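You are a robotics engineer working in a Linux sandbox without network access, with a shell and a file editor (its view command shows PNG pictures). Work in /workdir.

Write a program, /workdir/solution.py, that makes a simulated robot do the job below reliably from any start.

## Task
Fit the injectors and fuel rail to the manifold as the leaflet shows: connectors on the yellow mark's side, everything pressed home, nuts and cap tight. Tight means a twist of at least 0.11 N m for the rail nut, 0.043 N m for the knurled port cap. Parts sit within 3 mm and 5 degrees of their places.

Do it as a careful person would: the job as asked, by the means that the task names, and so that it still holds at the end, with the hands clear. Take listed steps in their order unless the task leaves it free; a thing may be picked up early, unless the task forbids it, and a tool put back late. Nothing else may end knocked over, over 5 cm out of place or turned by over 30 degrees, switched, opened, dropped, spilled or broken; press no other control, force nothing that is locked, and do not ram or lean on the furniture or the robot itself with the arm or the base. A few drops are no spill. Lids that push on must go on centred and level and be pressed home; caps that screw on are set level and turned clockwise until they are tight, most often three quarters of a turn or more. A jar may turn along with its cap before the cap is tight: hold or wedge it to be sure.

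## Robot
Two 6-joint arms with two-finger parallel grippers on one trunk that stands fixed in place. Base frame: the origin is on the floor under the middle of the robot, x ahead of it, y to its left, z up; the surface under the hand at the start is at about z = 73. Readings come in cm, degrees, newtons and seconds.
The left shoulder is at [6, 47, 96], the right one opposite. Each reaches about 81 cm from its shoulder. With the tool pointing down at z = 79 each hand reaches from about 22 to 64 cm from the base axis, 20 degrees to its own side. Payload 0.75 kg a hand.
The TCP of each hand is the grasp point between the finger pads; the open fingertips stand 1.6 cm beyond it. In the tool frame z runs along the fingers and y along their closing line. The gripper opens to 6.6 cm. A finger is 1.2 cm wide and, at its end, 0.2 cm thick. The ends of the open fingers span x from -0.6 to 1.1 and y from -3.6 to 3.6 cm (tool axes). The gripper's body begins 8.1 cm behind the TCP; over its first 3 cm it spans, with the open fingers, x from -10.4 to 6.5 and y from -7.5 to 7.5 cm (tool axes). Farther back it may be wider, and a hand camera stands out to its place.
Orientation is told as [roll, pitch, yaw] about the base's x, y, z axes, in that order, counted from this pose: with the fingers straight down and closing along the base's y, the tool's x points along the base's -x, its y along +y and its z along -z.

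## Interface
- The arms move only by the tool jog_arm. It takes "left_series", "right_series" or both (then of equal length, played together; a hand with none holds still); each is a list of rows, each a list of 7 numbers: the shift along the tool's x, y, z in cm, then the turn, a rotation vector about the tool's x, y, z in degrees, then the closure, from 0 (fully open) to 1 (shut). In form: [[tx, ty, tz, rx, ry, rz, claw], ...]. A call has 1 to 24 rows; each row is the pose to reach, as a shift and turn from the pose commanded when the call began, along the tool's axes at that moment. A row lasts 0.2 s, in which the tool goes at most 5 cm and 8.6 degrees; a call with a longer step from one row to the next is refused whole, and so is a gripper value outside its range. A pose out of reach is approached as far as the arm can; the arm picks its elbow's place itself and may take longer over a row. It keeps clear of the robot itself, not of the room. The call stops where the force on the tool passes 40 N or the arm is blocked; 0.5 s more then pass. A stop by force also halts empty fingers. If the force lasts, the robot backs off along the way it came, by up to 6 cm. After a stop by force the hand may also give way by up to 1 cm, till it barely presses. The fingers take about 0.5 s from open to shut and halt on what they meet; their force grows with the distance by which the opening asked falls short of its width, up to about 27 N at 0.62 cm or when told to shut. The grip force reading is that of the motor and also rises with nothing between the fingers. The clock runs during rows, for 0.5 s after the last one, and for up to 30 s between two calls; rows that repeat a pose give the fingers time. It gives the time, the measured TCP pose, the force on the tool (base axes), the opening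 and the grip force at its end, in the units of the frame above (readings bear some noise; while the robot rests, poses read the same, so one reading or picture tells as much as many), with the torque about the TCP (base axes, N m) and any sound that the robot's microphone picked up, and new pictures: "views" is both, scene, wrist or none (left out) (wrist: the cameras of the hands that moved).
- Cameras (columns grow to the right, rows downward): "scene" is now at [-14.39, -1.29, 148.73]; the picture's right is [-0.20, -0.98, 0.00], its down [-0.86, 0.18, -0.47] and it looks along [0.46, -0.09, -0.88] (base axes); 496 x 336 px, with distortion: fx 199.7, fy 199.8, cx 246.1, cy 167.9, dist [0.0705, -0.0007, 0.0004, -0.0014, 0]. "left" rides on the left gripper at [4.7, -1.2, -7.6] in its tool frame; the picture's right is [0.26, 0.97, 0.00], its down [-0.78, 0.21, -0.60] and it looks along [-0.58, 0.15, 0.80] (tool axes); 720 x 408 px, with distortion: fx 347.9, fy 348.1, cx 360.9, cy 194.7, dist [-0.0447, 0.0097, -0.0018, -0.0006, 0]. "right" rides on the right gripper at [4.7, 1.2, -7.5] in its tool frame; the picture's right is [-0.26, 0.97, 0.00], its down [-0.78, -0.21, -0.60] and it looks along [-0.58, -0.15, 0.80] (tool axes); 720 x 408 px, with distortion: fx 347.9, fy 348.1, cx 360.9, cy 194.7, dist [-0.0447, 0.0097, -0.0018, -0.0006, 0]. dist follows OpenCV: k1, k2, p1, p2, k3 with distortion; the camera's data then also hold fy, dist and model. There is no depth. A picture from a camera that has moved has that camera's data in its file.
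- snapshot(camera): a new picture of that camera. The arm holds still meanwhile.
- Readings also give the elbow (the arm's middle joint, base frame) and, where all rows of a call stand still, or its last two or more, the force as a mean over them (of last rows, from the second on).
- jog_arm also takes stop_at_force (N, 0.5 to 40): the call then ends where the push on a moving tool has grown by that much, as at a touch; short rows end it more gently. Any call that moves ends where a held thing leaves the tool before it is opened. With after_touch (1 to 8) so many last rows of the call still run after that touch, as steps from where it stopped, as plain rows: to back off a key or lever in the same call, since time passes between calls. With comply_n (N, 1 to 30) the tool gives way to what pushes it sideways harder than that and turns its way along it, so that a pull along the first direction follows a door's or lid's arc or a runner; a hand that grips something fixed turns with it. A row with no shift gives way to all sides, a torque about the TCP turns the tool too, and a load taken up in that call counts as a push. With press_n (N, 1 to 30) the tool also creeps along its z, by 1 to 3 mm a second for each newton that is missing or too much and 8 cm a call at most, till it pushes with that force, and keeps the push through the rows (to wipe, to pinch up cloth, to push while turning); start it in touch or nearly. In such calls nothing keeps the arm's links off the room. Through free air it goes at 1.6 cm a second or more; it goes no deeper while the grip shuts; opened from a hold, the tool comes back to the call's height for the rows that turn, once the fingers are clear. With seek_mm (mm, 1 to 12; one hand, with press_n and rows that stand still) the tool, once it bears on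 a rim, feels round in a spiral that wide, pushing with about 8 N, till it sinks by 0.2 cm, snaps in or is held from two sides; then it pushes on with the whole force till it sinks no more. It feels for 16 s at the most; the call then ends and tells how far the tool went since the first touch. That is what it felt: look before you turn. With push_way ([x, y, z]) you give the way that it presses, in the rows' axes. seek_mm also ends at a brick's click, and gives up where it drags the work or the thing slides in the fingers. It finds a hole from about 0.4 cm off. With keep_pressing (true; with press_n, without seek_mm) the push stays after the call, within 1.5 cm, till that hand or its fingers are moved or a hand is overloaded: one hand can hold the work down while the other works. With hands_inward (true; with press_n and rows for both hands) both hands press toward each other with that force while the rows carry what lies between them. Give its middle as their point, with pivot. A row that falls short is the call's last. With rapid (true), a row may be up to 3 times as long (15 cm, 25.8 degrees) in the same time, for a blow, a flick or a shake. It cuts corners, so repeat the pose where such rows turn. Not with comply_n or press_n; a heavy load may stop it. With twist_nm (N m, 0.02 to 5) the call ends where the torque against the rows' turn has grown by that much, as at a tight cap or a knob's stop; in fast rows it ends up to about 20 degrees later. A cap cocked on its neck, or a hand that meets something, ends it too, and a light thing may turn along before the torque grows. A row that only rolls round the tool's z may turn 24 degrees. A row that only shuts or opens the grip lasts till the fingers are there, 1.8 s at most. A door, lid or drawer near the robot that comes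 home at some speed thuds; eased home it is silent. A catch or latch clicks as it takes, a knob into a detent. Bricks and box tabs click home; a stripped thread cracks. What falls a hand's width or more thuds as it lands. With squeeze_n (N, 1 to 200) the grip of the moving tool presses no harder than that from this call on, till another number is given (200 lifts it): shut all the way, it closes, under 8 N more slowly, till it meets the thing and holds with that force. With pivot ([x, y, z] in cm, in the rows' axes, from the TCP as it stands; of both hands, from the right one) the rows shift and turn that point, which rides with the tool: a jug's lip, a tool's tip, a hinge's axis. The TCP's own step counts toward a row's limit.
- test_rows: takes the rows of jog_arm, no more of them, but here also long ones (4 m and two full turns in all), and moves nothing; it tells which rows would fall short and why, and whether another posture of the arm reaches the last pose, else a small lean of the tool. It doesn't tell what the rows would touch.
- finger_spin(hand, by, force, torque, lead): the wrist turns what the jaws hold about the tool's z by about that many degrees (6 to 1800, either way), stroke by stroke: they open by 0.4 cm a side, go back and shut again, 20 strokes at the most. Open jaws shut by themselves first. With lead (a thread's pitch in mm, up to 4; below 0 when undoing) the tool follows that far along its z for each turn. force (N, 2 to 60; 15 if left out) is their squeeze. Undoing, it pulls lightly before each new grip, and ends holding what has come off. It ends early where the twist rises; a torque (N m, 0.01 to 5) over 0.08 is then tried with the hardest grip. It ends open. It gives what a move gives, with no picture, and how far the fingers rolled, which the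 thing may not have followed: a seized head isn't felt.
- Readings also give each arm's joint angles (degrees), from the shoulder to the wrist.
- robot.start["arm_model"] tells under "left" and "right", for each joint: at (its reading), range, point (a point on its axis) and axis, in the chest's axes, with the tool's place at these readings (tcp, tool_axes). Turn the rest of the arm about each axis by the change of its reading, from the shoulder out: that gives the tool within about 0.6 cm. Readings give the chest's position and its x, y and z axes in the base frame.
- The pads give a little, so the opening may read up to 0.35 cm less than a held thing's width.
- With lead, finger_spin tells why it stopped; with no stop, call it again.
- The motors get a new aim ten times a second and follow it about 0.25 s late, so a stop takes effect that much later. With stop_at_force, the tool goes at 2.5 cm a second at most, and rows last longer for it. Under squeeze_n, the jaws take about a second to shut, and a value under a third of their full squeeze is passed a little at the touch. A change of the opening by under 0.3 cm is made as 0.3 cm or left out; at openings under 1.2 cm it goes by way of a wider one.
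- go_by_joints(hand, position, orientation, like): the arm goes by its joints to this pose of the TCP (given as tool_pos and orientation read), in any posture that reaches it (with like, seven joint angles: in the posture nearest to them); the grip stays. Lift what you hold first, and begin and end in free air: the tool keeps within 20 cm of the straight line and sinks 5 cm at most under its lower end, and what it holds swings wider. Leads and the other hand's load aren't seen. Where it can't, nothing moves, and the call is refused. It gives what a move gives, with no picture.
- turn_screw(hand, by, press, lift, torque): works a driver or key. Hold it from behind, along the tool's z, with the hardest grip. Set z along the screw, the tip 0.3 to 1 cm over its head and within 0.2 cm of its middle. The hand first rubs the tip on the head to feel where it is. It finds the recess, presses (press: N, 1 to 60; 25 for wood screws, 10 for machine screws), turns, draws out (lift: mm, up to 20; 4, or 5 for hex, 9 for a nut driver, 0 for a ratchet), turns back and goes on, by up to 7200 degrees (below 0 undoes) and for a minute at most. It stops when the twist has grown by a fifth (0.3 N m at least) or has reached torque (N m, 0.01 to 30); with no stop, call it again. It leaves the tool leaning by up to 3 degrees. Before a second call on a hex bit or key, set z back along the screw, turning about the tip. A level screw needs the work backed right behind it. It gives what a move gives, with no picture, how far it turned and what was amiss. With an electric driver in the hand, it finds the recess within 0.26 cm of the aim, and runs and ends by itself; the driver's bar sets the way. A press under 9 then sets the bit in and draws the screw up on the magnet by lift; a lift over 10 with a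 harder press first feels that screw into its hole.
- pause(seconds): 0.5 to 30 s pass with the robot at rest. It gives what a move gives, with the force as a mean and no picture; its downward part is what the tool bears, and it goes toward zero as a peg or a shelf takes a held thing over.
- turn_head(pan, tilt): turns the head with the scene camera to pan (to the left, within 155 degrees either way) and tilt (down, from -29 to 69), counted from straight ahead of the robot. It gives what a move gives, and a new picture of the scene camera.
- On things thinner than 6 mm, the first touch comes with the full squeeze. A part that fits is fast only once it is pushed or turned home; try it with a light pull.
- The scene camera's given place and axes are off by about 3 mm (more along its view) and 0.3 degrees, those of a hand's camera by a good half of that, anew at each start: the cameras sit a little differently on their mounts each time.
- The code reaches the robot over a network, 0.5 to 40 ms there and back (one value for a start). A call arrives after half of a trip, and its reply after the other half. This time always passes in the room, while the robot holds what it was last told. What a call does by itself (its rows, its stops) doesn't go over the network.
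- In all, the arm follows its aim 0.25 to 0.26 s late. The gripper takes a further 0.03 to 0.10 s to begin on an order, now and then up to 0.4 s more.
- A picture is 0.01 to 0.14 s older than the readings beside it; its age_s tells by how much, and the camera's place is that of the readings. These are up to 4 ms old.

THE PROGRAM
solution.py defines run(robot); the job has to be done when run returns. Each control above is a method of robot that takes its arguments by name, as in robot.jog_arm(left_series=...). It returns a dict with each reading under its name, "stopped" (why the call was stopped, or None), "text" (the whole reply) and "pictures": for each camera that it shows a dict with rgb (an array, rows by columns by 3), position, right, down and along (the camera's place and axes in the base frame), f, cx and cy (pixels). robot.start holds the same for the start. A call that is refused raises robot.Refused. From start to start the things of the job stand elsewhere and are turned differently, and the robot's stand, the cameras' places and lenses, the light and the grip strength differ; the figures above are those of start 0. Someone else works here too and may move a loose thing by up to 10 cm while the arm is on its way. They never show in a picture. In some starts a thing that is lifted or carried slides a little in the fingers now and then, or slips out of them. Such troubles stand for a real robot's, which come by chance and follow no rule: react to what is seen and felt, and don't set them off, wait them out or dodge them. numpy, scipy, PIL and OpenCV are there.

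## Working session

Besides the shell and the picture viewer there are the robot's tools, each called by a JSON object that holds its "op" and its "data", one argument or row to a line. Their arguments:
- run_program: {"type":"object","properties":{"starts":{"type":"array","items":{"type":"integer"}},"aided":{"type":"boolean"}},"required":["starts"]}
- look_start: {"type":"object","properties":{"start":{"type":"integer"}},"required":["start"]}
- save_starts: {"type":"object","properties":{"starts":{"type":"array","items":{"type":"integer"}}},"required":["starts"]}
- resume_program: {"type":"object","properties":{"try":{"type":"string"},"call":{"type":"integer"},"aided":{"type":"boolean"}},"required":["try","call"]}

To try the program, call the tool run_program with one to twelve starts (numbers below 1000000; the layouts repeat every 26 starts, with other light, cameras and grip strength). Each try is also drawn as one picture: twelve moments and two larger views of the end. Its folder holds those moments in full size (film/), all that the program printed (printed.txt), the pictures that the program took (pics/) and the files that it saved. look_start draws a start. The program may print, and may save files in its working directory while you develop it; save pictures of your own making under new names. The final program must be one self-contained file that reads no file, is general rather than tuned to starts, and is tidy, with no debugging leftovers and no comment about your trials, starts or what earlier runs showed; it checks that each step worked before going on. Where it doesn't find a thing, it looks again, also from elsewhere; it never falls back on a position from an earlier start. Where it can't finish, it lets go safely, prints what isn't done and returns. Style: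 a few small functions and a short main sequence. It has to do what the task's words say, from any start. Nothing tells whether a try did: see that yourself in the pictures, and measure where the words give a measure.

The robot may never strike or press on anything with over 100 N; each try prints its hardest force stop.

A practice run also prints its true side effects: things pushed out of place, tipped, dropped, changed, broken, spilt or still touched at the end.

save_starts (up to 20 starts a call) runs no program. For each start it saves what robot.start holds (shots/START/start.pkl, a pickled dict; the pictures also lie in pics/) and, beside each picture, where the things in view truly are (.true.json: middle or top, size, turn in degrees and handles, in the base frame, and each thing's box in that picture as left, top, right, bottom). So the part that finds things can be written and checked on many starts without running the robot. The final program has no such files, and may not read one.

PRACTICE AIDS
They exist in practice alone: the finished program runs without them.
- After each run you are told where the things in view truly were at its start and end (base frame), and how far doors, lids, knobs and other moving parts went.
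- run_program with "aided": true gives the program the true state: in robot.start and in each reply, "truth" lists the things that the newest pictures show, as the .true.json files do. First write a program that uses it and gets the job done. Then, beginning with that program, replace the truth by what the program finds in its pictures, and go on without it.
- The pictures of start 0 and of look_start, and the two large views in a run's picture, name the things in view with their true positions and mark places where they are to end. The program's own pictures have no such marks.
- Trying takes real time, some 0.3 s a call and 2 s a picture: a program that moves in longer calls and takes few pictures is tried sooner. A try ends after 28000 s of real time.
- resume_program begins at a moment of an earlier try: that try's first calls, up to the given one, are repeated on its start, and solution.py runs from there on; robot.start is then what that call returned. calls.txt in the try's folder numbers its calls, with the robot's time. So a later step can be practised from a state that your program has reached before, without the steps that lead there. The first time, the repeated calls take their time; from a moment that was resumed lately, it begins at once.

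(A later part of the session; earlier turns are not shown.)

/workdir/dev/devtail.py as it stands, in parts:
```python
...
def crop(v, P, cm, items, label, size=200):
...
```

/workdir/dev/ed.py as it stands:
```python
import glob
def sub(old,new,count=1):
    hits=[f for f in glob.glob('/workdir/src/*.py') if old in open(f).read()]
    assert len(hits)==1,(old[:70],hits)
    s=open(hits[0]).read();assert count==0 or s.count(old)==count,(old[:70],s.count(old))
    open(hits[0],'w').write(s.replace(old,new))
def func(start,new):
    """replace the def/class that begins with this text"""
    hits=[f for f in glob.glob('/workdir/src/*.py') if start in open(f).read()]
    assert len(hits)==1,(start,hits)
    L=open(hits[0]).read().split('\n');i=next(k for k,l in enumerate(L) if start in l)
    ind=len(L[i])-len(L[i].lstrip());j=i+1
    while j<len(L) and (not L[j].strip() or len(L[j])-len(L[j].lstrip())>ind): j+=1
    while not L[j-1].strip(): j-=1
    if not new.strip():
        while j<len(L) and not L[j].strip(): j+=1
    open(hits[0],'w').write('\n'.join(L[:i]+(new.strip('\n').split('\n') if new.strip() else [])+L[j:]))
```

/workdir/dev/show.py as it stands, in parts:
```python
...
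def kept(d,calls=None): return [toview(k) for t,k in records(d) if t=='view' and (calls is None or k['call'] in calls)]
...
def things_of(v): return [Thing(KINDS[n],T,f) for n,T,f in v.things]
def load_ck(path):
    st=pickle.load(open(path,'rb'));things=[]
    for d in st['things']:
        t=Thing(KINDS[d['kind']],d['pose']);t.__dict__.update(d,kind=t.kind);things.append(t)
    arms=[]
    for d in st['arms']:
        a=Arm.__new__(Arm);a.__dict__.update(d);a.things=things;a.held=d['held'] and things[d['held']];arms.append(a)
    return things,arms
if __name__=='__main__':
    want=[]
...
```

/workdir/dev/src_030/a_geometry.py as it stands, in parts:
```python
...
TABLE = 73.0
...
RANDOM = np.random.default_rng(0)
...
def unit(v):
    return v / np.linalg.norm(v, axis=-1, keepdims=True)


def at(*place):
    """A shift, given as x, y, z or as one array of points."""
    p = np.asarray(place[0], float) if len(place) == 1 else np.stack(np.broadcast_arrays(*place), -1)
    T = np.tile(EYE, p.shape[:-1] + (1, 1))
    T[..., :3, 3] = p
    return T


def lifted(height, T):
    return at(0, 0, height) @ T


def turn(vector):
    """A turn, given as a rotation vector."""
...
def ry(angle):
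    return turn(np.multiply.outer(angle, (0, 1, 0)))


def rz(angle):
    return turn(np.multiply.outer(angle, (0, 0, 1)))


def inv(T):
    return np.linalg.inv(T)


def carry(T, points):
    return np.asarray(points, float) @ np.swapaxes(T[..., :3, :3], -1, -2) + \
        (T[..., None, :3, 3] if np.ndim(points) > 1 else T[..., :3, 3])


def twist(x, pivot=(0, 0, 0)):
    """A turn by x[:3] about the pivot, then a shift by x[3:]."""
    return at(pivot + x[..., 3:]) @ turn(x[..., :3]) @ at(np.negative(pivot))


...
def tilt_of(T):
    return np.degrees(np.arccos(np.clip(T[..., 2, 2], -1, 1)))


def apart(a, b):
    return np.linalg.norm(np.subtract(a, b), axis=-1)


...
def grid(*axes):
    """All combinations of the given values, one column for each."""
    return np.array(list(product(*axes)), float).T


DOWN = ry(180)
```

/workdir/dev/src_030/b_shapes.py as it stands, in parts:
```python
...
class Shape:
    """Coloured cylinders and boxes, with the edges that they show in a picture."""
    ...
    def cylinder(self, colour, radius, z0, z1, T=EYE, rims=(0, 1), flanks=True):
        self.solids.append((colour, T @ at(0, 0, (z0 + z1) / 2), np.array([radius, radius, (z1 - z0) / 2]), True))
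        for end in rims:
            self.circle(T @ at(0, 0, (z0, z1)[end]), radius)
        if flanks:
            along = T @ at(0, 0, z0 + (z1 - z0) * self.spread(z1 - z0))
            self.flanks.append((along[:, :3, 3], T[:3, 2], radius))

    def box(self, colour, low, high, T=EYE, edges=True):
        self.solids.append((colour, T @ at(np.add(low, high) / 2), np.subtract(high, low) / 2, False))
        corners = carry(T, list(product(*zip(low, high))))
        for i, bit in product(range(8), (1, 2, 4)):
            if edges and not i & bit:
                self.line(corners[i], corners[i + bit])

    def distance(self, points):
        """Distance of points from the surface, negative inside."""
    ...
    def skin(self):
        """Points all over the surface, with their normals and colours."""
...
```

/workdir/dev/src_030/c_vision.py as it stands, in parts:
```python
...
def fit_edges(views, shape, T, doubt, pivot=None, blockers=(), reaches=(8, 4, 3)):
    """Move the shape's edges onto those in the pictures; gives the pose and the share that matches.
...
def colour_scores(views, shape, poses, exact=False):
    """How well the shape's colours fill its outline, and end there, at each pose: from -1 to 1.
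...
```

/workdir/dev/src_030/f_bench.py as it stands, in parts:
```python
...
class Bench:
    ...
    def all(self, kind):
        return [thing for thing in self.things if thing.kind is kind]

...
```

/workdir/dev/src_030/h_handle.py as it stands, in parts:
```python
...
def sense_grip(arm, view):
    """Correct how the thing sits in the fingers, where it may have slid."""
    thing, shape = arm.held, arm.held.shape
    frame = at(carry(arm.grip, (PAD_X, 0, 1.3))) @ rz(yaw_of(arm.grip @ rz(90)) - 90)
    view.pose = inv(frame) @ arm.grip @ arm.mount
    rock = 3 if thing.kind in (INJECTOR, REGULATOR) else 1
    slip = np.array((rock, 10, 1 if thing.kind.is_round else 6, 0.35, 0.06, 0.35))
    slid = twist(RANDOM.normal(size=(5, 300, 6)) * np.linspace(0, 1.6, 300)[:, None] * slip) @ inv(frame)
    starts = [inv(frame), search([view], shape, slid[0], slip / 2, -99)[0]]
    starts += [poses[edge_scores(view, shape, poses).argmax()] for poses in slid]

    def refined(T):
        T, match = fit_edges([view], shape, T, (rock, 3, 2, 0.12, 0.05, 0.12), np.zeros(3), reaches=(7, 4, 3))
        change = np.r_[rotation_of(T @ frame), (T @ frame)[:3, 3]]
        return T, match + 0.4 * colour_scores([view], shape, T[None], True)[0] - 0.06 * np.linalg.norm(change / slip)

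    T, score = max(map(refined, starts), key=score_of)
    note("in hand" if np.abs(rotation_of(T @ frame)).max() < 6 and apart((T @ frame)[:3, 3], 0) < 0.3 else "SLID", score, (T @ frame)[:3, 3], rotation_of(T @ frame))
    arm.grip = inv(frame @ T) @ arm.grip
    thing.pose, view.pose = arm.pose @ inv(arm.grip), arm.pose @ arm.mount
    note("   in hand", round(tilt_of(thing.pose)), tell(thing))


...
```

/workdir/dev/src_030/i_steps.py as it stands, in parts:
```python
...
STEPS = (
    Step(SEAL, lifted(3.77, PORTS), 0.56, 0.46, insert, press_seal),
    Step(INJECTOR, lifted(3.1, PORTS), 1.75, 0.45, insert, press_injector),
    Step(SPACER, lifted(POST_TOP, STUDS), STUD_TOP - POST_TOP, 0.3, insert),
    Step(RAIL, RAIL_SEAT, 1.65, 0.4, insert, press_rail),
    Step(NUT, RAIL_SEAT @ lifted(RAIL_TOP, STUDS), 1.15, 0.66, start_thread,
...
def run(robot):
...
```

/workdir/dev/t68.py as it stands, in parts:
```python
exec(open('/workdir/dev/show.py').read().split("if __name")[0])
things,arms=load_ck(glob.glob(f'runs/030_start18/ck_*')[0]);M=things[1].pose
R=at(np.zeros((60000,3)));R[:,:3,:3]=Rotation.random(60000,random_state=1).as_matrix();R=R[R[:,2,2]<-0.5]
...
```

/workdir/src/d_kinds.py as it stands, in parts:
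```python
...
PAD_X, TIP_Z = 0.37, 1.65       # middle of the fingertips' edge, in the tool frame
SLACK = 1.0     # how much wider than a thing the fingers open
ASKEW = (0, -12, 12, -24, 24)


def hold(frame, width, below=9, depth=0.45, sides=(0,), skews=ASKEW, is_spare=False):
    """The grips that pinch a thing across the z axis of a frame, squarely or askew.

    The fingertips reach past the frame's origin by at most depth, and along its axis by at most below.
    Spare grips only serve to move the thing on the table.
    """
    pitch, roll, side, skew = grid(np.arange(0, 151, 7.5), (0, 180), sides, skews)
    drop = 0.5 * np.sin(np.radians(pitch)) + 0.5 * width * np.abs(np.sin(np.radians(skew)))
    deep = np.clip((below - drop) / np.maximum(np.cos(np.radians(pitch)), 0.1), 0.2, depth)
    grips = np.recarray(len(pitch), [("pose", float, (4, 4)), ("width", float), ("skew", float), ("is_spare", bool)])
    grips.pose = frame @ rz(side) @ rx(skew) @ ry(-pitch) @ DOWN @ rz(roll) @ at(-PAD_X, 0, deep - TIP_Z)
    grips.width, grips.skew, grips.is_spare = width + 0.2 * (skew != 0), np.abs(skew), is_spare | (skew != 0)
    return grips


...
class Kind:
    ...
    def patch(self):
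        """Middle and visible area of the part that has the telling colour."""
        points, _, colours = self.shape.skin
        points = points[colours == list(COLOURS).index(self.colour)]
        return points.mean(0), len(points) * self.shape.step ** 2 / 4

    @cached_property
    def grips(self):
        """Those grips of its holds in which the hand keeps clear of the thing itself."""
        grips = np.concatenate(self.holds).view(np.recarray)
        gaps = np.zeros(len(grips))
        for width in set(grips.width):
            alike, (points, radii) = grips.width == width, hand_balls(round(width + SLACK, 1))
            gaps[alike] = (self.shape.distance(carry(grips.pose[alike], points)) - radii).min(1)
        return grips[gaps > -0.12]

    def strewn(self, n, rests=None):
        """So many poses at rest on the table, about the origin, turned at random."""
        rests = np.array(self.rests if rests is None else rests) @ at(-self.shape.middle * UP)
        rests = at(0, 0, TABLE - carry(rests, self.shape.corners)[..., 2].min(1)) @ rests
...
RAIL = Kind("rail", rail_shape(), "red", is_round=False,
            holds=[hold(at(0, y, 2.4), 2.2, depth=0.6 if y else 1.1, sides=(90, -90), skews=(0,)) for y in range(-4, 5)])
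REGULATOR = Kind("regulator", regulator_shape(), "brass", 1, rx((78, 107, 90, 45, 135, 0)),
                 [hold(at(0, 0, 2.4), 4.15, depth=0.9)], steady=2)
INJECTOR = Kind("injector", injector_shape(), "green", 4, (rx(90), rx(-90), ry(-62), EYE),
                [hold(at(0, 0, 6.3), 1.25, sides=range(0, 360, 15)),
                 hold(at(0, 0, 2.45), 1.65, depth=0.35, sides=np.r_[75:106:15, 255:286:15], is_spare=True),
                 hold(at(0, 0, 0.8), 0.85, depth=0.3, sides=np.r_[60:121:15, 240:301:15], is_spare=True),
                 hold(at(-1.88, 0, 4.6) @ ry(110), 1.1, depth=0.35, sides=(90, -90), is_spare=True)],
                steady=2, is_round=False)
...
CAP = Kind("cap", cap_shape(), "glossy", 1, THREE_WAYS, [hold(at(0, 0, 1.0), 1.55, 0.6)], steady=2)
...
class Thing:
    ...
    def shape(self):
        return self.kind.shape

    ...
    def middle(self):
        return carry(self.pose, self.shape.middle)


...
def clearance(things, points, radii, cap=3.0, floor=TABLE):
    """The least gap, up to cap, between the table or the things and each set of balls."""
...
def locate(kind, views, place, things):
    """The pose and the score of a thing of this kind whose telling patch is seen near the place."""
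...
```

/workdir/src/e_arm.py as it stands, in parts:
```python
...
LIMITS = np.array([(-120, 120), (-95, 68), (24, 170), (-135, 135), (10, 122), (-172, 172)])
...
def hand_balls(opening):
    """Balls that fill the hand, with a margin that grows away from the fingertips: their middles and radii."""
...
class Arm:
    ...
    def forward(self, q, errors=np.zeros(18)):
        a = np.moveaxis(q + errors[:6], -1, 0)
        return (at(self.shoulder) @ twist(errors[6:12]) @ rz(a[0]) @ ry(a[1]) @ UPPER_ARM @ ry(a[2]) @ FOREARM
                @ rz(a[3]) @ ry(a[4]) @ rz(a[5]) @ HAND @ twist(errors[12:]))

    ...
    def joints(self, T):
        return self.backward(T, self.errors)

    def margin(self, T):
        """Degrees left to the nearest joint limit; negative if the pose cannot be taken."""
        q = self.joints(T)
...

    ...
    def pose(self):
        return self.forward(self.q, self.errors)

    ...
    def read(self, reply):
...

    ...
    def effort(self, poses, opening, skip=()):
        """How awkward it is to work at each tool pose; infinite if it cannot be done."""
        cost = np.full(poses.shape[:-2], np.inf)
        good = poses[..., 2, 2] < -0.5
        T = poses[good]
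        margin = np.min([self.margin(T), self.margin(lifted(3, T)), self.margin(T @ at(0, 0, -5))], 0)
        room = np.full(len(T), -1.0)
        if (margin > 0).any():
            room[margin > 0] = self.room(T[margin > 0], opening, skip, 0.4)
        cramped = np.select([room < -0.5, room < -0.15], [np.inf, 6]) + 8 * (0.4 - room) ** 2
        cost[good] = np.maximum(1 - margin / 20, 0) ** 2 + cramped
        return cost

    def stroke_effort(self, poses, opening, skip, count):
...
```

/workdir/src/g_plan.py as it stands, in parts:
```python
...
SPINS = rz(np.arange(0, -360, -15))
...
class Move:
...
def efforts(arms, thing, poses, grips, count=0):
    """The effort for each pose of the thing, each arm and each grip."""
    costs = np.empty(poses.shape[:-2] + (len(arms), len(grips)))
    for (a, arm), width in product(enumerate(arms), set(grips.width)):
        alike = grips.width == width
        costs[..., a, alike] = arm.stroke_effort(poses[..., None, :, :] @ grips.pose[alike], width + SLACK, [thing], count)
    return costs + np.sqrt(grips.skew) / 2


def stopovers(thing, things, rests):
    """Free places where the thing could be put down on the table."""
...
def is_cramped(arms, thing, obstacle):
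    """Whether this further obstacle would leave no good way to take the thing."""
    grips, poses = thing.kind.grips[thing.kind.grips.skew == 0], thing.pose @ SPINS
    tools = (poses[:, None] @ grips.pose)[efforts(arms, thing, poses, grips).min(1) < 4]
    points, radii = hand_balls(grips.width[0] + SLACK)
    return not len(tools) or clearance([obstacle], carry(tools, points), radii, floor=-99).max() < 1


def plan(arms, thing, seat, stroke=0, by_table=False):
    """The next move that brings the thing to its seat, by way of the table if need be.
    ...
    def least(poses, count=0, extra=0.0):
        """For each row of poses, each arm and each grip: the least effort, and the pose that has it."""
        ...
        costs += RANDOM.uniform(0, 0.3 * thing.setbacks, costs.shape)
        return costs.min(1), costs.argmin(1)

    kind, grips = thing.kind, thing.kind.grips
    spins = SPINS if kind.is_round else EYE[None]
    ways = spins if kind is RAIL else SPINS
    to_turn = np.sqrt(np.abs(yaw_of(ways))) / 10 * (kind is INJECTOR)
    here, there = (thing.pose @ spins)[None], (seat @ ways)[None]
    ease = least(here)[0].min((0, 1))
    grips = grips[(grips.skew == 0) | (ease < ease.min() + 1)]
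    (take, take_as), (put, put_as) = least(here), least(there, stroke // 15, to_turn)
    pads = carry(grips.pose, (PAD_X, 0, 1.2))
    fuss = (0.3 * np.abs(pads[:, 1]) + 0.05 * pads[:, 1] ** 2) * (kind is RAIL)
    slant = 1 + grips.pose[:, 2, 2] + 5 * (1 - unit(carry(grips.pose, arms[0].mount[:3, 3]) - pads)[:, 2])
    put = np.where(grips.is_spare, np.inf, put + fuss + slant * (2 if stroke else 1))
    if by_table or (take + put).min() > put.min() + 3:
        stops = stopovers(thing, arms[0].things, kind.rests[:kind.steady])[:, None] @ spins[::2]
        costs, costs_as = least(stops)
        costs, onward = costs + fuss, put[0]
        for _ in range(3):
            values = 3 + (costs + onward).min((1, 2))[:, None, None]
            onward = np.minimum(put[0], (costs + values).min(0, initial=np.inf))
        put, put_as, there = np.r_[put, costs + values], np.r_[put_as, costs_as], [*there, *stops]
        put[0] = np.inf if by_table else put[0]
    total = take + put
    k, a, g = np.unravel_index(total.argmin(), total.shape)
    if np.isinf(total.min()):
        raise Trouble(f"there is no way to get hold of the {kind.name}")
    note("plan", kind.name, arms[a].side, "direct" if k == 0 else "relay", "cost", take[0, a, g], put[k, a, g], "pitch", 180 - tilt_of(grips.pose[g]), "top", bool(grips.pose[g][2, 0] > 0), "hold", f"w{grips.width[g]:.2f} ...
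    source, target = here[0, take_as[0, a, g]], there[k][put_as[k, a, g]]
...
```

```bash
cd /workdir && cat > dev/t69.py <<'E'
exec(open('/workdir/dev/show.py').read().split("if __name")[0])
things,arms=load_ck(glob.glob(f'runs/030_start18/ck_*')[0]);M=things[1].pose
def exact(w,side):
    s=Shape(0.6);B=lambda a,b:s.box('dark',a,b)
    B((-2,-7.5,-9.5),(1.6,7.5,-7.1));B((-3.6,-1.8,-13),(1.3,1.8,-9.5));B((-11.2,-2.5,-13.5),(-5,2.5,-9.6));B((4.3,min(0,side*2.4),-9.3),(6.6,max(0,side*2.4),-7))
    s.cylinder('dark',3.3,-23,-13)
    P=[s.skin[0],np.concatenate([l[0] for l in s.lines])]
    F=[]
    for back in np.arange(0,8.8,0.3):
        k=min(back,5.7)
        for x in np.linspace(-0.12-0.4*k,0.87+0.3*k,5):
            for y in (0.1*k,0.15+0.39*k):
                for sg in(1,-1): F.append((x,sg*(w/2+y),1.65-back))
    return np.concatenate(P),np.array(F)
th=[t for t in things if t.kind is CAP][0];arm=arms[1]
LIMITS[1,1]=69.5
for w,z,lim in((2.0,1.05,15),(2.0,1.0,25),(2.0,0.95,35),(0,1.3,90)):
    P,F=exact(w,1);c=carry(th.pose,(0,0,z))
    R=at(np.zeros((60000,3)));R[:,:3,:3]=Rotation.random(60000,random_state=1).as_matrix();R=R[R[:,2,2]<-0.4]
    for it in range(4):
        R=R[np.abs(R[:,2,1])<np.sin(np.radians(lim))]
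        T=at(c)@R@at(-PAD_X,0,-TIP_Z);ok=arm.margin(T)>0;T,R=T[ok],R[ok]
        a=clearance(things[1:3],carry(T,F),np.zeros(len(F)),1,-99)
        top=np.argsort(-a)[:600];T,R,a=T[top],R[top],a[top]
        b=clearance(things[1:3],carry(T,P),np.zeros(len(P)),1,-99)
        k=np.argsort(-np.minimum(a,b))[:20];res=(a[k[0]],b[k[0]],180-tilt_of(T[k[0]]),T[k[0],:3,:3].T.ravel(),arm.joints(T[k[0]]),'fingers only',a.max())
        R=np.r_[R[k],turn(RANDOM.normal(size=(2000,3))*3/(it+1))@np.repeat(R[k],100,0)]
    print(w,z,lim,*res)
E
python3 dev/t69.py
```

```text
2.0 1.05 15 -0.7911515088622534 -0.28548025576458647 29.2821479323394 [ 0.9   0.14  0.42  0.26 -0.93 -0.26  0.35  0.34 -0.87] [  37.66   68.91   38.07    2.24   46.53 -157.9 ] fingers only -0.7911515088622534
2.0 1.0 25 -0.49665563343115937 -0.44299944929912505 37.45874455202775 [-0.88 -0.2  -0.44 -0.39  0.82  0.42  0.27  0.54 -0.79] [33.2  68.9  40.74 25.59 43.31 -3.15] fingers only -0.46127038936217724
2.0 0.95 35 -0.4339027842245564 -0.4066366452220679 38.50723128823148 [-0.89 -0.17 -0.42 -0.37  0.81  0.46  0.27  0.56 -0.78] [32.74 68.99 41.15 28.28 43.12 -3.62] fingers only -0.4339027842245564
0 1.3 90 -0.13123794144158163 -0.1137779798941072 37.98926181874879 [ 0.41 -0.79 -0.45 -0.88 -0.22 -0.42  0.24  0.57 -0.79] [ 32.67  68.87  40.64  28.74  45.32 -96.09] fingers only -0.12352819816430483
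```

```bash
cd /workdir && python3 - <<'E'
exec(open('dev/ed.py').read())
sub("ASKEW = (0, -12, 12, -24, 24)\n","")
func("def hold(", '''def hold(frame, width, below=9, depth=0.45, sides=(0,), is_spare=False):
    """The grips that pinch a thing squarely across the z axis of a frame.

    The fingertips reach past the frame's origin by at most depth, and along its axis by at most below.
    Spare grips only serve to move the thing on the table.
    """
    pitch, roll, side = grid(np.arange(0, 151, 7.5), (0, 180), sides)
    sin, cos = np.sin(np.radians(pitch)), np.cos(np.radians(pitch))
    deep = np.clip((below - 0.5 * sin) / np.maximum(cos, 0.1), 0.2, depth)
    grips = np.recarray(len(pitch), [("pose", float, (4, 4)), ("width", float), ("skew", float), ("is_spare", bool)])
    grips.pose = frame @ rz(side) @ ry(-pitch) @ DOWN @ rz(roll) @ at(-PAD_X, 0, deep - TIP_Z)
    grips.width, grips.skew, grips.is_spare = width, 0, is_spare
    return grips
''')
func("    def grips(self)", '''    def grips(self):
        return self.keeping_clear(self.holds)

    def keeping_clear(self, holds):
        """Those grips of the holds in which the open hand keeps clear of the thing itself."""
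        grips = np.concatenate(holds).view(np.recarray)
        gaps = np.zeros(len(grips))
        for width in set(grips.width):
            alike, (points, radii) = grips.width == width, hand_balls(width + SLACK)
            gaps[alike] = (self.shape.distance(carry(grips.pose[alike], points)) - radii).min(1)
        return grips[gaps > -0.12]
''')
sub("    return costs + np.sqrt(grips.skew) / 2\n", '''    return costs + (grips.skew / 28) ** 2


def odd_grips(arms, thing, poses):
    """The easiest of many grips that pinch a thing askew, for where square ones lack room or reach."""
    def easiest(grips, count):
        return grips[np.argsort(efforts(arms, thing, poses, grips).min((0, 1)))[:count]]

    holds = []
    for _ in range(20):
        grips = thing.kind.grips[RANDOM.integers(len(thing.kind.grips), size=6000 // len(poses))]
        change = twist(RANDOM.uniform(-1, 1, (len(grips), 6)) * (32, 8, 32, 0.1, 0, 0.1), (PAD_X, 0, 1.1))
        grips.pose, grips.skew, grips.is_spare = grips.pose @ change, np.degrees(np.arccos(change[:, 1, 1])), True
        holds.append(easiest(grips, 50))
    return easiest(thing.kind.keeping_clear(holds), 30)
''')
sub("    grips, poses = thing.kind.grips[thing.kind.grips.skew == 0], thing.pose @ SPINS","    grips, poses = thing.kind.grips, thing.pose @ SPINS")
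sub('''    ease = least(here)[0].min((0, 1))
    grips = grips[(grips.skew == 0) | (ease < ease.min() + 1)]
''','''    if least(here)[0].min() > 2:
        grips = np.concatenate([grips, odd_grips(arms, thing, here[0])]).view(np.recarray)
''')
sub('''        margin = np.min([self.margin(T), self.margin(lifted(3, T)), self.margin(T @ at(0, 0, -5))], 0)
        room = np.full(len(T), -1.0)
        if (margin > 0).any():
            room[margin > 0] = self.room(T[margin > 0], opening, skip, 0.4)
        cramped = np.select([room < -0.5, room < -0.15], [np.inf, 6]) + 8 * (0.4 - room) ** 2
''','''        margin = np.min([self.margin(T), self.margin(lifted(3, T)), self.margin(T @ at(0, 0, -5))], 0)
        room = np.where(margin > 0, 0.4, -1)
        for back in (0, 4):
            left = room > -0.5
            if left.any():
                room[left] = np.minimum(room[left], self.room(T[left] @ at(0, 0, -back), opening, skip, 0.4))
        cramped = np.select([room < -0.5, room < -0.15], [np.inf, 6]) + 8 * (0.4 - room) ** 2
''')
sub('''    thing, shape = arm.held, arm.held.shape
    frame''','''    thing, shape = arm.held, arm.held.shape
    if abs(arm.grip[2, 1]) > 0.2:       # pinched askew, only to be put down again
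        return
    frame''')
E
ck() { ls runs/030_start$1/ck_*; }
(python3 dev/t26.py $(ck 2) $(ck 21) regulator; python3 dev/t26.py $(ck 13) $(ck 19) nut;  python3 dev/t26.py $(ck 18) $(ck 6) runs/029_start5/ck_82.pkl runs/029_start1/ck_105.pkl runs/029_start4/ck_104.pkl cap) > /tmp/a.txt 2>&1 &
python3 dev/t26.py $(ck 9) $(ck 24) runs/029_start8/ck_101.pkl injector rail > /tmp/b.txt 2>&1; wait;  cat /tmp/a.txt /tmp/b.txt | sed -E 's/ S[lr][0-9.]+ p[0-9]+ n8//g' | cut -c1-300
```

```text
Traceback (most recent call last):
  File "/workdir/dev/t26.py", line 1, in <module>
    exec(open('/workdir/dev/lib.py').read())
    ~~~~^^^^^^^^^^^^^^^^^^^^^^^^^^^^^^^^^^^^
  File "<string>", line 3, in <module>
  File "/workdir/src/d_kinds.py", line 72, in <module>
    holds=[hold(at(0, y, 2.4), 2.2, depth=0.6 if y else 1.1, sides=(90, -90), skews=(0,)) for y in range(-4, 5)])
           ~~~~^^^^^^^^^^^^^^^^^^^^^^^^^^^^^^^^^^^^^^^^^^^^^^^^^^^^^^^^^^^^^^^^^^^^^^^^^^
TypeError: hold() got an unexpected keyword argument 'skews'
Traceback (most recent call last):
  File "/workdir/dev/t26.py", line 1, in <module>
    exec(open('/workdir/dev/lib.py').read())
    ~~~~^^^^^^^^^^^^^^^^^^^^^^^^^^^^^^^^^^^^
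  File "<string>", line 3, in <module>
  File "/workdir/src/d_kinds.py", line 72, in <module>
    holds=[hold(at(0, y, 2.4), 2.2, depth=0.6 if y else 1.1, sides=(90, -90), skews=(0,)) for y in range(-4, 5)])
           ~~~~^^^^^^^^^^^^^^^^^^^^^^^^^^^^^^^^^^^^^^^^^^^^^^^^^^^^^^^^^^^^^^^^^^^^^^^^^^
TypeError: hold() got an unexpected keyword argument 'skews'
Traceback (most recent call last):
  File "/workdir/dev/t26.py", line 1, in <module>
    exec(open('/workdir/dev/lib.py').read())
    ~~~~^^^^^^^^^^^^^^^^^^^^^^^^^^^^^^^^^^^^
  File "<string>", line 3, in <module>
  File "/workdir/src/d_kinds.py", line 72, in <module>
    holds=[hold(at(0, y, 2.4), 2.2, depth=0.6 if y else 1.1, sides=(90, -90), skews=(0,)) for y in range(-4, 5)])
           ~~~~^^^^^^^^^^^^^^^^^^^^^^^^^^^^^^^^^^^^^^^^^^^^^^^^^^^^^^^^^^^^^^^^^^^^^^^^^^
TypeError: hold() got an unexpected keyword argument 'skews'
Traceback (most recent call last):
  File "/workdir/dev/t26.py", line 1, in <module>
    exec(open('/workdir/dev/lib.py').read())
    ~~~~^^^^^^^^^^^^^^^^^^^^^^^^^^^^^^^^^^^^
  File "<string>", line 3, in <module>
  File "/workdir/src/d_kinds.py", line 72, in <module>
    holds=[hold(at(0, y, 2.4), 2.2, depth=0.6 if y else 1.1, sides=(90, -90), skews=(0,)) for y in range(-4, 5)])
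           ~~~~^^^^^^^^^^^^^^^^^^^^^^^^^^^^^^^^^^^^^^^^^^^^^^^^^^^^^^^^^^^^^^^^^^^^^^^^^^
TypeError: hold() got an unexpected keyword argument 'skews'
```

```bash
cd /workdir && python3 - <<'E'
exec(open('dev/ed.py').read())
sub(", skews=(0,))",")")
sub("    if least(here)[0].min() > 2:","    if least(here)[0].min() > 2 and kind is not RAIL:")
E
cat > dev/hard.sh <<'E'
cd /workdir; ck() { ls runs/030_start$1/ck_*; }
(python3 dev/t26.py $(ck 2) $(ck 21) regulator; python3 dev/t26.py $(ck 13) $(ck 19) nut;  python3 dev/t26.py $(ck 18) $(ck 6) runs/029_start5/ck_82.pkl runs/029_start1/ck_105.pkl runs/029_start4/ck_104.pkl cap; python3 dev/t26.py $(ck 9) injector ) > /tmp/a.txt 2>&1 &
python3 dev/t26.py $(ck 24) runs/029_start8/ck_101.pkl injector rail > /tmp/b.txt 2>&1; wait;  cat /tmp/a.txt /tmp/b.txt | sed -E 's/ S[lr][0-9.]+ p[0-9]+ n8//g' | cut -c1-300 | head -50
E
bash dev/hard.sh
```

```text
== runs/030_start2/ck_129.pkl [47.37 -5.02]
early regulator ['rr 4.3+5.2 p103uw4.15s40', '<room 0.00 margin 0 lean 35>']
regulator rd 0.0+0.1 p22T | 0.2
== runs/030_start21/ck_141.pkl [46.85 -9.41]
early regulator ['FAIL']
regulator lr 1.9+3.6 p114uw4.15s8 <room 0.06 margin 1 lean 25> rd 0.0+0.2 p30T | 4.9
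== runs/030_start13/ck_127.pkl [ 42.11 -24.26]
early nut ['rr 0.8+3.3 p3uw1.50s3']
nut       rd 0.1+0.4 p22T | rd 0.1+0.4 p22T | 0.9
== runs/030_start19/ck_123.pkl [47.07 -9.53]
nut       rr 1.5+8.0 p16uw1.50s14 <room 0.20 margin 1 lean 16> rd 0.1+4.0 p22u | rd 0.2+0.4 p22T | 12.4
== runs/030_start18/ck_125.pkl [47.61 -0.09]
early cap ['FAIL']
cap       FAIL[61. -5. 74.][-0.  0.  1.] | 5.7
== runs/030_start6/ck_122.pkl [ 41.71 -10.  ]
early cap ['rr 1.7+3.8 p20uw1.55s13', '<room 0.11 margin 2 lean 19>']
cap       ld 0.3+0.4 p30T | 0.4
== runs/029_start5/ck_82.pkl [57.06  0.28]
cap       rr 0.2+3.6 p38T ld 0.0+0.6 p22T | 1.7
== runs/029_start1/ck_105.pkl [46.21 -0.11]
early regulator ['lr 2.7+4.1 p120Tw4.15s10', '<room -0.10 margin 7 lean 28>']
cap       rr 0.0+3.3 p30T ld 0.0+0.3 p22T | 2.6
== runs/029_start4/ck_104.pkl [42.19 -4.67]
early regulator ['lr 1.6+4.7 p90u']
early cap ['rr 1.9+3.4 p11Tw1.55s9']
cap       rr 0.0+3.3 p0u ld 0.0+0.3 p22T | 2.9
== runs/030_start9/ck_118.pkl [56.53 -9.57]
injector  ld 0.7+1.7 p45T y-104 Sl0.6 p38 n5 | ld 0.1+2.2 p45T y-119 Sr0.8 p38 n7 | lr 1.8+6.1 p96uw0.85s8 <room 0.06 margin 2 lean 35> rd 0.9+0.7 p38T y-14 | lr 0.6+4.3 p90u rd 0.5+0.6 p45T y1 | 45.8
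== runs/030_start24/ck_129.pkl [ 39.42 -24.14]
injector  ld 0.4+1.9 p45T y-127 | rr 1.2+4.1 p80T <room 0.21 margin 1 lean 30> rd 0.6+0.3 p38T y-7 | lr 0.0+4.2 p90u rd 0.4+0.7 p38T y-22 | lr 0.0+3.8 p82u rd 0.4+0.3 p38T y-7 | 97.5
rail      rd 0.4+0.3 p8T | 0.3
== runs/029_start8/ck_101.pkl [ 42.22 -24.9 ]
early regulator ['lr 0.4+3.6 p91uw4.15s17']
injector  rd 2.9+0.9 p53T <room -0.13 margin 4 lean 40> y-0 | rr 0.5+4.5 p87u rd 1.1+0.3 p38T <room 0.16 margin 3 lean 52> y-0 | rr 1.1+5.2 p68T <room 0.12 margin 5 lean 22> rd 0.3+1.7 p60T y-15 | rr 1.5+6.6 p118uw0.85s5 <room 0.10 margin 2 lean 33> rd 0.8+1.4 p60T y-0 | 90.8
rail      rd 0.0+0.2 p15T | 0.2
```

```bash
cd /workdir && cat > dev/t70.py <<'E'
exec(open('/workdir/dev/show.py').read().split("if __name")[0])
things,arms=load_ck(glob.glob(f'runs/030_start21/ck_*')[0]);M=things[1].pose
t=[t for t in things if t.kind is REGULATOR][0]
for x in things[3:]:
    if apart(x.middle,t.middle)<15: print(x.kind.name,x.middle)
print(efforts(arms,t,t.pose@SPINS,REGULATOR.grips).min())
for i in range(3):
    g=odd_grips(arms,t,t.pose@SPINS);print(efforts(arms,t,t.pose@SPINS,g).min((0,1))[:8])
things,arms=load_ck(glob.glob(f'runs/030_start24/ck_*')[0]);M=things[1].pose
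t=[t for t in things if t.kind is INJECTOR][1]
import cProfile,pstats
cProfile.run('plan(arms,t,M@STEPS[1].seats[0],by_table=True)','/tmp/p')
pstats.Stats('/tmp/p').sort_stats('cumtime').print_stats(16)
import resource;print(resource.getrusage(0).ru_maxrss/1e3)
E
python3 dev/t70.py | cut -c1-140 | grep -v "^$"
```

```text
board [53.43 23.09 74.19]
regulator [59.74 11.49 74.98]
injector [47.77  9.56 73.82]
seal [63.98 25.2  73.41]
seal [59.85 17.44 73.47]
9.916685010711978
[1.73 1.78 1.79 1.94 1.97 2.   2.01 2.07]
[1.71 1.78 1.81 1.81 1.83 1.87 1.91 1.91]
[1.8  1.85 1.89 1.9  1.92 1.92 1.95 1.96]
plan injector left relay cost 0.0 3.88 pitch 90.0 top False hold w1.65s0
Sun Jan  3 09:25:10 2027    /tmp/p
         116665 function calls (116210 primitive calls) in 17.557 seconds
   Ordered by: cumulative time
   List reduced from 183 to 16 due to restriction <16>
   ncalls  tottime  percall  cumtime  percall filename:lineno(function)
        1    0.000    0.000   17.557   17.557 {built-in method builtins.exec}
        1    0.000    0.000   17.557   17.557 <string>:1(<module>)
        1    0.006    0.006   17.557   17.557 /workdir/src/g_plan.py:61(plan)
        4    0.004    0.001   17.164    4.291 /workdir/src/g_plan.py:66(least)
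        4    0.034    0.009   17.155    4.289 /workdir/src/g_plan.py:18(efforts)
       32    0.003    0.000   17.119    0.535 /workdir/src/e_arm.py:255(stroke_effort)
       32    0.050    0.002   17.110    0.535 /workdir/src/e_arm.py:240(effort)
       45    0.011    0.000   16.631    0.370 /workdir/src/e_arm.py:89(room)
       46    3.358    0.073   16.509    0.359 /workdir/src/d_kinds.py:112(clearance)
      454    3.700    0.008    9.895    0.022 /workdir/src/b_shapes.py:38(distance)
    10343    8.607    0.001    8.607    0.001 {method 'reduce' of 'numpy.ufunc' objects}
     4859    0.011    0.000    4.072    0.001 {method 'max' of 'numpy.ndarray' objects}
     1958    0.007    0.000    2.468    0.001 {method 'all' of 'numpy.ndarray' objects}
254.992
```

```bash
cd /workdir && python3 - <<'E'
exec(open('dev/ed.py').read())
func("    def distance(self, points)", '''    def distance(self, points):
        """Distance of points from the surface, negative inside."""
        best, columns = np.inf, points.reshape(-1, 3).T.copy()
        for _, T, half, is_round in self.solids:
            p = np.abs(T[:3, :3].T @ (columns - T[:3, 3:]))
            d = [np.sqrt(p[0] ** 2 + p[1] ** 2), p[2]] - half[1:, None] if is_round else p - half[:, None]
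            best = np.minimum(best, np.sqrt((np.maximum(d, 0) ** 2).sum(0)) + np.minimum(d.max(0), 0))
        return best.reshape(points.shape[:-1])
''')
func("def clearance(", '''def clearance(things, points, radii, cap=3.0, floor=TABLE):
    """The least gap, up to cap, between the table or the things and each set of balls."""
    if len(points) > 500:
        return np.concatenate([clearance(things, half, radii, cap, floor) for half in np.array_split(points, 2)])
    gaps = np.minimum(points[..., 2] - floor, cap + radii)
    columns = np.moveaxis(points, -1, 0).copy()
    low, high = columns - (cap + radii), columns + (cap + radii)
    for thing in things:
        corners = carry(thing.pose, thing.shape.corners)[..., None, None]
        near = ((high > corners.min(0)) & (low < corners.max(0))).all(0)
        if near.any():
            gaps[near] = np.minimum(gaps[near], thing.shape.distance(carry(inv(thing.pose), points[near])))
    return (gaps - radii).min(-1)
''')
E
cat >> dev/t70.py <<'E'
things,arms=load_ck(glob.glob(f'runs/030_start21/ck_*')[0]);M=things[1].pose
t=[t for t in things if t.kind is REGULATOR][0]
for i in range(4):
    try: print(plan(arms,t,M@STEPS[5].seats[0],by_table=True).target[:3,3])
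    except Trouble: print('fail')
print(stopovers(t,things,REGULATOR.rests[:2])[:,:2,3].round().T)
E
python3 dev/t70.py | cut -c1-170 | grep -v "^$" | tail -28; grep -n "clearance(" src/*.py | cut -c1-170
```

```text
   Ordered by: cumulative time
   List reduced from 188 to 16 due to restriction <16>
   ncalls  tottime  percall  cumtime  percall filename:lineno(function)
        1    0.000    0.000    2.866    2.866 {built-in method builtins.exec}
        1    0.000    0.000    2.866    2.866 <string>:1(<module>)
        1    0.004    0.004    2.866    2.866 /workdir/src/g_plan.py:61(plan)
        4    0.003    0.001    2.749    0.687 /workdir/src/g_plan.py:66(least)
        4    0.029    0.007    2.743    0.686 /workdir/src/g_plan.py:18(efforts)
       32    0.002    0.000    2.713    0.085 /workdir/src/e_arm.py:255(stroke_effort)
       32    0.043    0.001    2.706    0.085 /workdir/src/e_arm.py:240(effort)
       45    0.002    0.000    2.309    0.051 /workdir/src/e_arm.py:89(room)
   598/46    0.869    0.001    2.087    0.045 /workdir/src/d_kinds.py:112(clearance)
     1588    0.638    0.000    0.774    0.000 /workdir/src/b_shapes.py:38(distance)
     7439    0.404    0.000    0.437    0.000 /workdir/src/a_geometry.py:69(carry)
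       96    0.012    0.000    0.333    0.003 /workdir/src/e_arm.py:80(margin)
       96    0.000    0.000    0.296    0.003 /workdir/src/e_arm.py:77(joints)
       96    0.141    0.001    0.296    0.003 /workdir/src/e_arm.py:64(backward)
    47809    0.264    0.000    0.264    0.000 {method 'reduce' of 'numpy.ufunc' objects}
      385    0.074    0.000    0.104    0.000 /workdir/src/a_geometry.py:44(turn)
185.664
fail
fail
fail
fail
[[ 36.  33.  57.  39.  51.  50.  37.  53.  56.  36.  41.  53.  38.  38.  40.  39.  53.  41.  33.  38.  48.  39.  54.  56.  51.  54.  44.  33.  37.  35.  39.  46.  36.
   44.  45.  53.  53.  38.  40.  39.  38.  43.  37.  37.  55.  50.  57.  48.  50.  57.  45.  58.  43.  33.  44.  37.  51.  40.  33.  46.]
 [-32. -36. -41. -25.  38. -33. -28.  47. -39. -41. -43. -36.  29.  43. -42.  42. -44. -34.  43. -36.  44. -42. -34.  45. -44. -33.  46.  40.  40. -30. -37. -44.  45.
  -30.  38. -41. -40. -46. -28. -27. -34.  40. -31. -35. -43. -40. -33. -42. -44. -32.  36. -41.  44.  24.  44. -43. -40. -23. -39.  45.]]
src/d_kinds.py:112:def clearance(things, points, radii, cap=3.0, floor=TABLE):
src/d_kinds.py:115:        return np.concatenate([clearance(things, half, radii, cap, floor) for half in np.array_split(points, 2)])
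src/d_kinds.py:173:    ground = heights[np.argmax(clearance(things, column[:, None], np.zeros(1)) > 0)]
src/d_kinds.py:200:        is_free = clearance(things, carry(T, [kind.shape.middle]), np.zeros(1)) > 0.3
src/e_arm.py:96:        return clearance(things, carry(poses, points), radii, cap)
src/f_bench.py:75:        cells = RANDOM.permutation(cells[clearance(self.things, cells[:, None], np.zeros(1)) > 0.5])
src/g_plan.py:48:    free = clearance(others, points * (1, 1, 0) + (TABLE + 1.5) * UP, np.zeros(60), floor=-99) > 2.4
src/g_plan.py:58:    return not len(tools) or clearance([obstacle], carry(tools, points), radii, floor=-99).max() < 1
```

```bash
cd /workdir && python3 - <<'E'
exec(open('dev/ed.py').read())
sub("            values = 3 + (costs + onward).min((1, 2))[:, None, None]\n","            values = 3 + (costs + onward).min((1, 2), initial=30 if by_table else np.inf)[:, None, None]\n")
E
cat > dev/t71.py <<'E'
exec(open('/workdir/dev/show.py').read().split("if __name")[0])
ims=[]
for s,c,p in [(13,106,(46.4,-8.3)),(18,117,(31.3,22.9)),(18,109,(31.2,12.1)),(18,113,(55.9,18)),(18,125,(46,36))]:
    V=kept(f'030_start{s}',range(c-4,c+1))[-2:];things=things_of(V[-1])
    t=min(things[3:],key=lambda t:apart(t.middle[:2],p));others=[x for x in things if x is not t];k=t.kind
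    T,sc=locate(k,V,carry(t.pose,k.patch[0]),others)
    print(s,c,k.name,round(sc,2),'colour',colour_scores(V,k.shape,T[None],True),'match',fit_edges(V,k.shape,T,(5,0.3),blockers=others,reaches=(3,))[1])
    for v in V:
        S,m=fit_edges([v],k.shape,T,(3,0.3),blockers=others,reaches=(10,6,4,3));print('   single',m,colour_scores([v],k.shape,S[None],True),carry(S,k.shape.middle)-carry(T,k.shape.middle),v.q)
        ims.append(crop(v,carry(T,k.shape.middle),4.5,300,[(k.shape,T)]))
cv2.imwrite('v/o.jpg',np.vstack([np.hstack(ims[0::2]),np.hstack(ims[1::2])])[...,::-1],[1,88])
E
python3 dev/t71.py; grep -E "\] (left|right|overview)" runs/030_start{18,13,2}/notes.txt | cut -c1-200
```

```text
13 106 injector 0.13 colour [0.54] match 0.2643354570544542
   single 0.23804640987794914 [0.5] [ 0.02 -0.18 -0.17] [ 46.68  35.09  83.31  -3.6   42.51 140.15]
   single 0.32503506812110283 [0.57] [ 0.11 -0.02 -0.11] [ 59.06  39.53  81.48 -33.49  49.82 128.92]
18 117 injector 0.17 colour [0.41] match 0.42422888372811335
   single 0.4263329070029301 [0.49] [-0.21  0.48  0.21] [-32.75  16.79 117.4  -21.96  50.74 -61.53]
   single 0.6720348918951944 [0.6] [-0.07 -0.01  0.09] [-63.48  16.15 121.31  28.29  51.75 -36.11]
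18 109 injector 0.28 colour [0.6] match 0.5238709258038572
   single 0.6886221445280171 [0.75] [-0.01  0.09 -0.44] [-45.29  26.39 102.92 -19.39  55.7  -21.76]
   single 0.6205811821887102 [0.59] [ 0.13  0.09 -0.15] [-68.51  46.58  71.15  18.71  86.22 -59.05]
18 113 injector 0.26 colour [0.62] match 0.493771708996726
   single 0.6348119028024858 [0.68] [ 0.02  0.07 -0.29] [-23.28  57.89  41.63 -17.66  81.57 -79.66]
   single 0.59432600765975 [0.51] [-0.04 -0.07 -0.42] [-21.23  31.89 102.41 -59.59  27.94 -21.56]
18 125 regulator 0.29 colour [0.72] match 0.4026749540001436
   single 0.6179309970805545 [0.78] [ 0.03 -0.01  0.19] [-14.51  35.36  84.09   2.69  79.93  46.79]
   single 0.6268817258022669 [0.83] [-0.42 -0.17  0.31] [-27.95  37.98  82.44  18.32  82.63 -12.83]
runs/030_start18/notes.txt:[3] overview [47.61 -0.09 72.99] 0.7 [70.16 -6.21 73.  ] 0.18 0.87
runs/030_start18/notes.txt:[26] left 9 [ 0.76 -1.53 -0.22 -3.16  1.49 -0.92  0.7   1.24  0.16  1.76 -0.03 -0.45]
runs/030_start18/notes.txt:[74] right 9 [-1.01 -0.75 -0.63  2.73 -2.15 -0.86 -0.32  1.03 -0.19 -0.07 -0.11  0.08]
runs/030_start13/notes.txt:[3] overview [ 42.11 -24.26  72.99] 0.66 [ 59.73 -27.4   72.99] -4.29 0.85
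runs/030_start13/notes.txt:[29] left 9 [ 0.32 -0.21 -0.02 -2.69 -0.36 -0.25 -0.12  0.11  0.08  1.02  1.25 -0.09]
runs/030_start13/notes.txt:[75] right 9 [-0.53  0.41 -0.26  2.01  1.29 -2.61  0.13  0.07 -0.12  0.98  0.59  0.25]
runs/030_start2/notes.txt:[3] overview [47.37 -5.02 73.02] 0.69 [73.5  -9.24 72.99] -1.97 0.84
runs/030_start2/notes.txt:[26] left 9 [ 0.38 -0.13 -0.2  -2.48  1.29  2.05 -0.25  0.34  0.09  1.55  0.46  0.02]
runs/030_start2/notes.txt:[69] right 9 [ 0.45 -0.29  0.12 -2.03 -0.37  0.16 -0.1   0.25  0.1   0.71  0.26 -0.  ]
```

View /workdir/v/o.jpg

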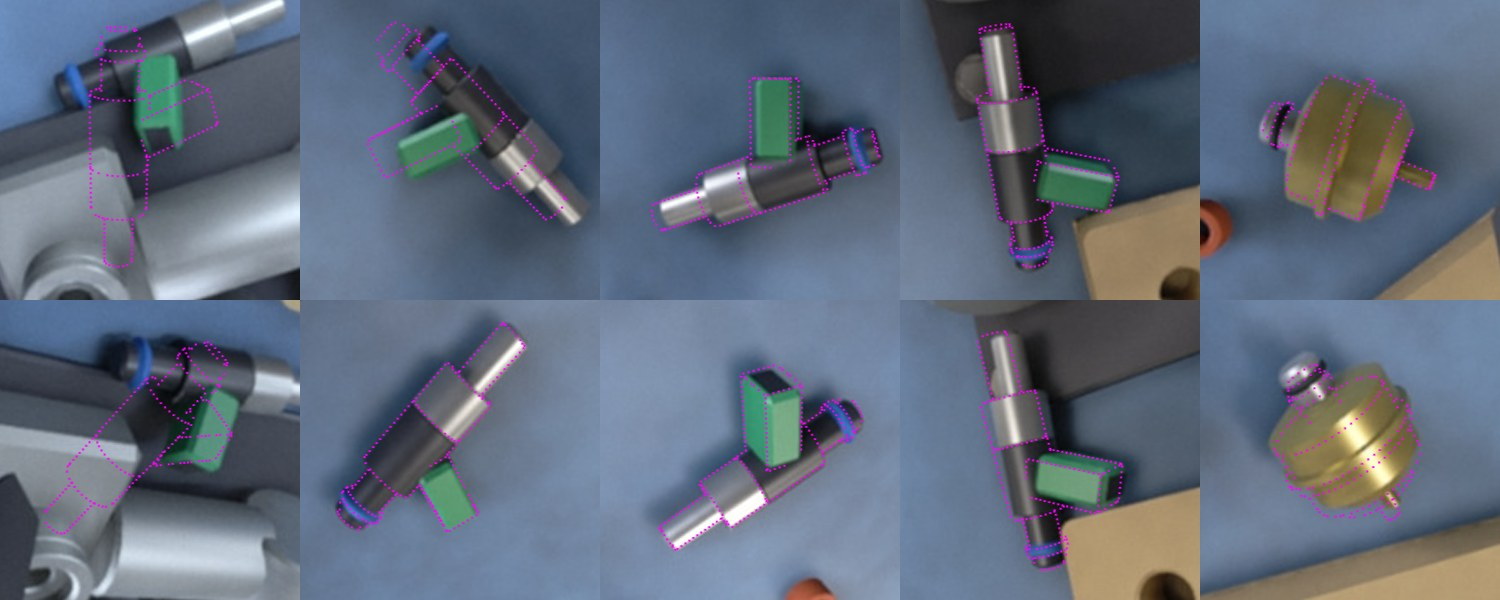

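```bash
cd /workdir && cat > dev/t72.py <<'E'
exec(open('/workdir/dev/show.py').read().split("if __name")[0])
for s in (2,6,9,13,15,16,18,19,21,23,24,25):
    things,arms=load_ck(glob.glob(f'runs/030_start{s}/ck_*')[0])
    for a in arms:
        q,P,rays=map(np.array,zip(*a.sightings))
        seen=unit(carry(inv(a.forward(q,a.errors)@a.mount),P))
        print(s,a.side[0],np.degrees(np.sqrt(((seen-rays)**2).sum(-1).mean(-1))),a.errors[12:],'q4',q[:,3].round() if s==18 else '')
E
python3 dev/t72.py
```

```text
2 l [0.09 0.06 0.04 0.11 0.09 0.1  0.05 0.05 0.08] [ 0.01 -0.02  0.   -0.05 -0.   -0.04] q4 
2 r [0.06 0.08 0.16 0.09 0.06 0.07 0.09 0.03 0.08] [-0.02 -0.19  0.   -0.08  0.02 -0.08] q4 
6 l [0.14 0.16 0.09 0.06 0.17 0.1  0.09 0.05 0.08] [-0.01  0.02 -0.   -0.07 -0.01 -0.04] q4 
6 r [0.05 0.05 0.05 0.06 0.1  0.05 0.06 0.04 0.1 ] [ 0.01 -0.15  0.   -0.05  0.03 -0.1 ] q4 
9 l [0.05 0.06 0.03 0.05 0.07 0.09 0.03 0.08 0.04] [-0.02 -0.03  0.   -0.07  0.01 -0.05] q4 
9 r [0.06 0.08 0.09 0.05 0.06 0.08 0.11 0.1  0.05] [-0.04 -0.07  0.   -0.04  0.05 -0.13] q4 
13 l [0.05 0.07 0.1  0.06 0.05 0.05 0.07 0.06 0.04] [ 0.   -0.19 -0.   -0.07  0.02 -0.02] q4 
13 r [0.06 0.12 0.1  0.12 0.05 0.13 0.06 0.12 0.36] [ 0.02 -0.03 -0.   -0.09  0.03  0.05] q4 
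15 l [0.08 0.09 0.07 0.04 0.07 0.06 0.07 0.12 0.06] [ 0.02 -0.04  0.   -0.05  0.04 -0.08] q4 
15 r [0.1  0.04 0.14 0.07 0.06 0.12 0.12 0.08 0.1 ] [-0.05 -0.03  0.   -0.05 -0.   -0.03] q4 
16 l [0.05 0.05 0.09 0.07 0.12 0.07 0.11 0.05 0.09] [ 0.02 -0.16  0.   -0.05  0.01  0.02] q4 
16 r [0.09 0.11 0.08 0.05 0.1  0.09 0.08 0.12 0.07] [-0.   -0.13 -0.   -0.03 -0.03 -0.08] q4 
18 l [0.76 0.55 0.29 0.14 0.28 0.28 0.18 0.16 0.16] [-0.09  0.02 -0.    0.04  0.09 -0.53] q4 [  1. -76. -25.  39. -23. -90.   4. -15.  20.]
18 r [0.42 0.33 0.33 0.1  0.2  0.3  0.21 0.13 0.3 ] [ 0.02 -0.08 -0.   -0.03 -0.12 -0.1 ] q4 [ -1.  76.  26. -25. -39.  90.  -4.  15. -20.]
19 l [0.09 0.05 0.06 0.04 0.06 0.05 0.04 0.06 0.07] [-0.03 -0.04 -0.   -0.07 -0.    0.01] q4 
19 r [0.1  0.12 0.05 0.06 0.06 0.06 0.09 0.09 0.05] [ 0.01 -0.06 -0.   -0.03 -0.01 -0.11] q4 
21 l [0.07 0.07 0.03 0.05 0.06 0.04 0.05 0.02 0.03] [-0.01 -0.11 -0.   -0.07  0.02 -0.08] q4 
21 r [0.03 0.09 0.05 0.06 0.04 0.04 0.08 0.06 0.06] [-0.05 -0.05  0.   -0.05  0.02 -0.1 ] q4 
23 l [0.04 0.09 0.06 0.07 0.04 0.13 0.06 0.06 0.07] [ 0.02 -0.08 -0.   -0.06  0.02 -0.02] q4 
23 r [0.07 0.08 0.09 0.14 0.06 0.12 0.06 0.04 0.1 ] [ 0.01 -0.03 -0.   -0.05 -0.03 -0.01] q4 
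24 l [0.05 0.09 0.06 0.17 0.04 0.07 0.08 0.07 0.13] [-0.07 -0.11 -0.   -0.07  0.02 -0.02] q4 
24 r [0.08 0.11 0.05 0.05 0.05 0.07 0.05 0.05 0.1 ] [-0.06 -0.09 -0.   -0.05  0.02 -0.1 ] q4 
25 l [0.25 0.14 0.16 0.03 0.15 0.1  0.15 0.15 0.14] [-0.01 -0.04  0.   -0.1   0.   -0.11] q4 
25 r [0.08 0.12 0.16 0.13 0.12 0.18 0.11 0.12 0.33] [-0.01 -0.08  0.   -0.09  0.06 -0.28] q4 
```

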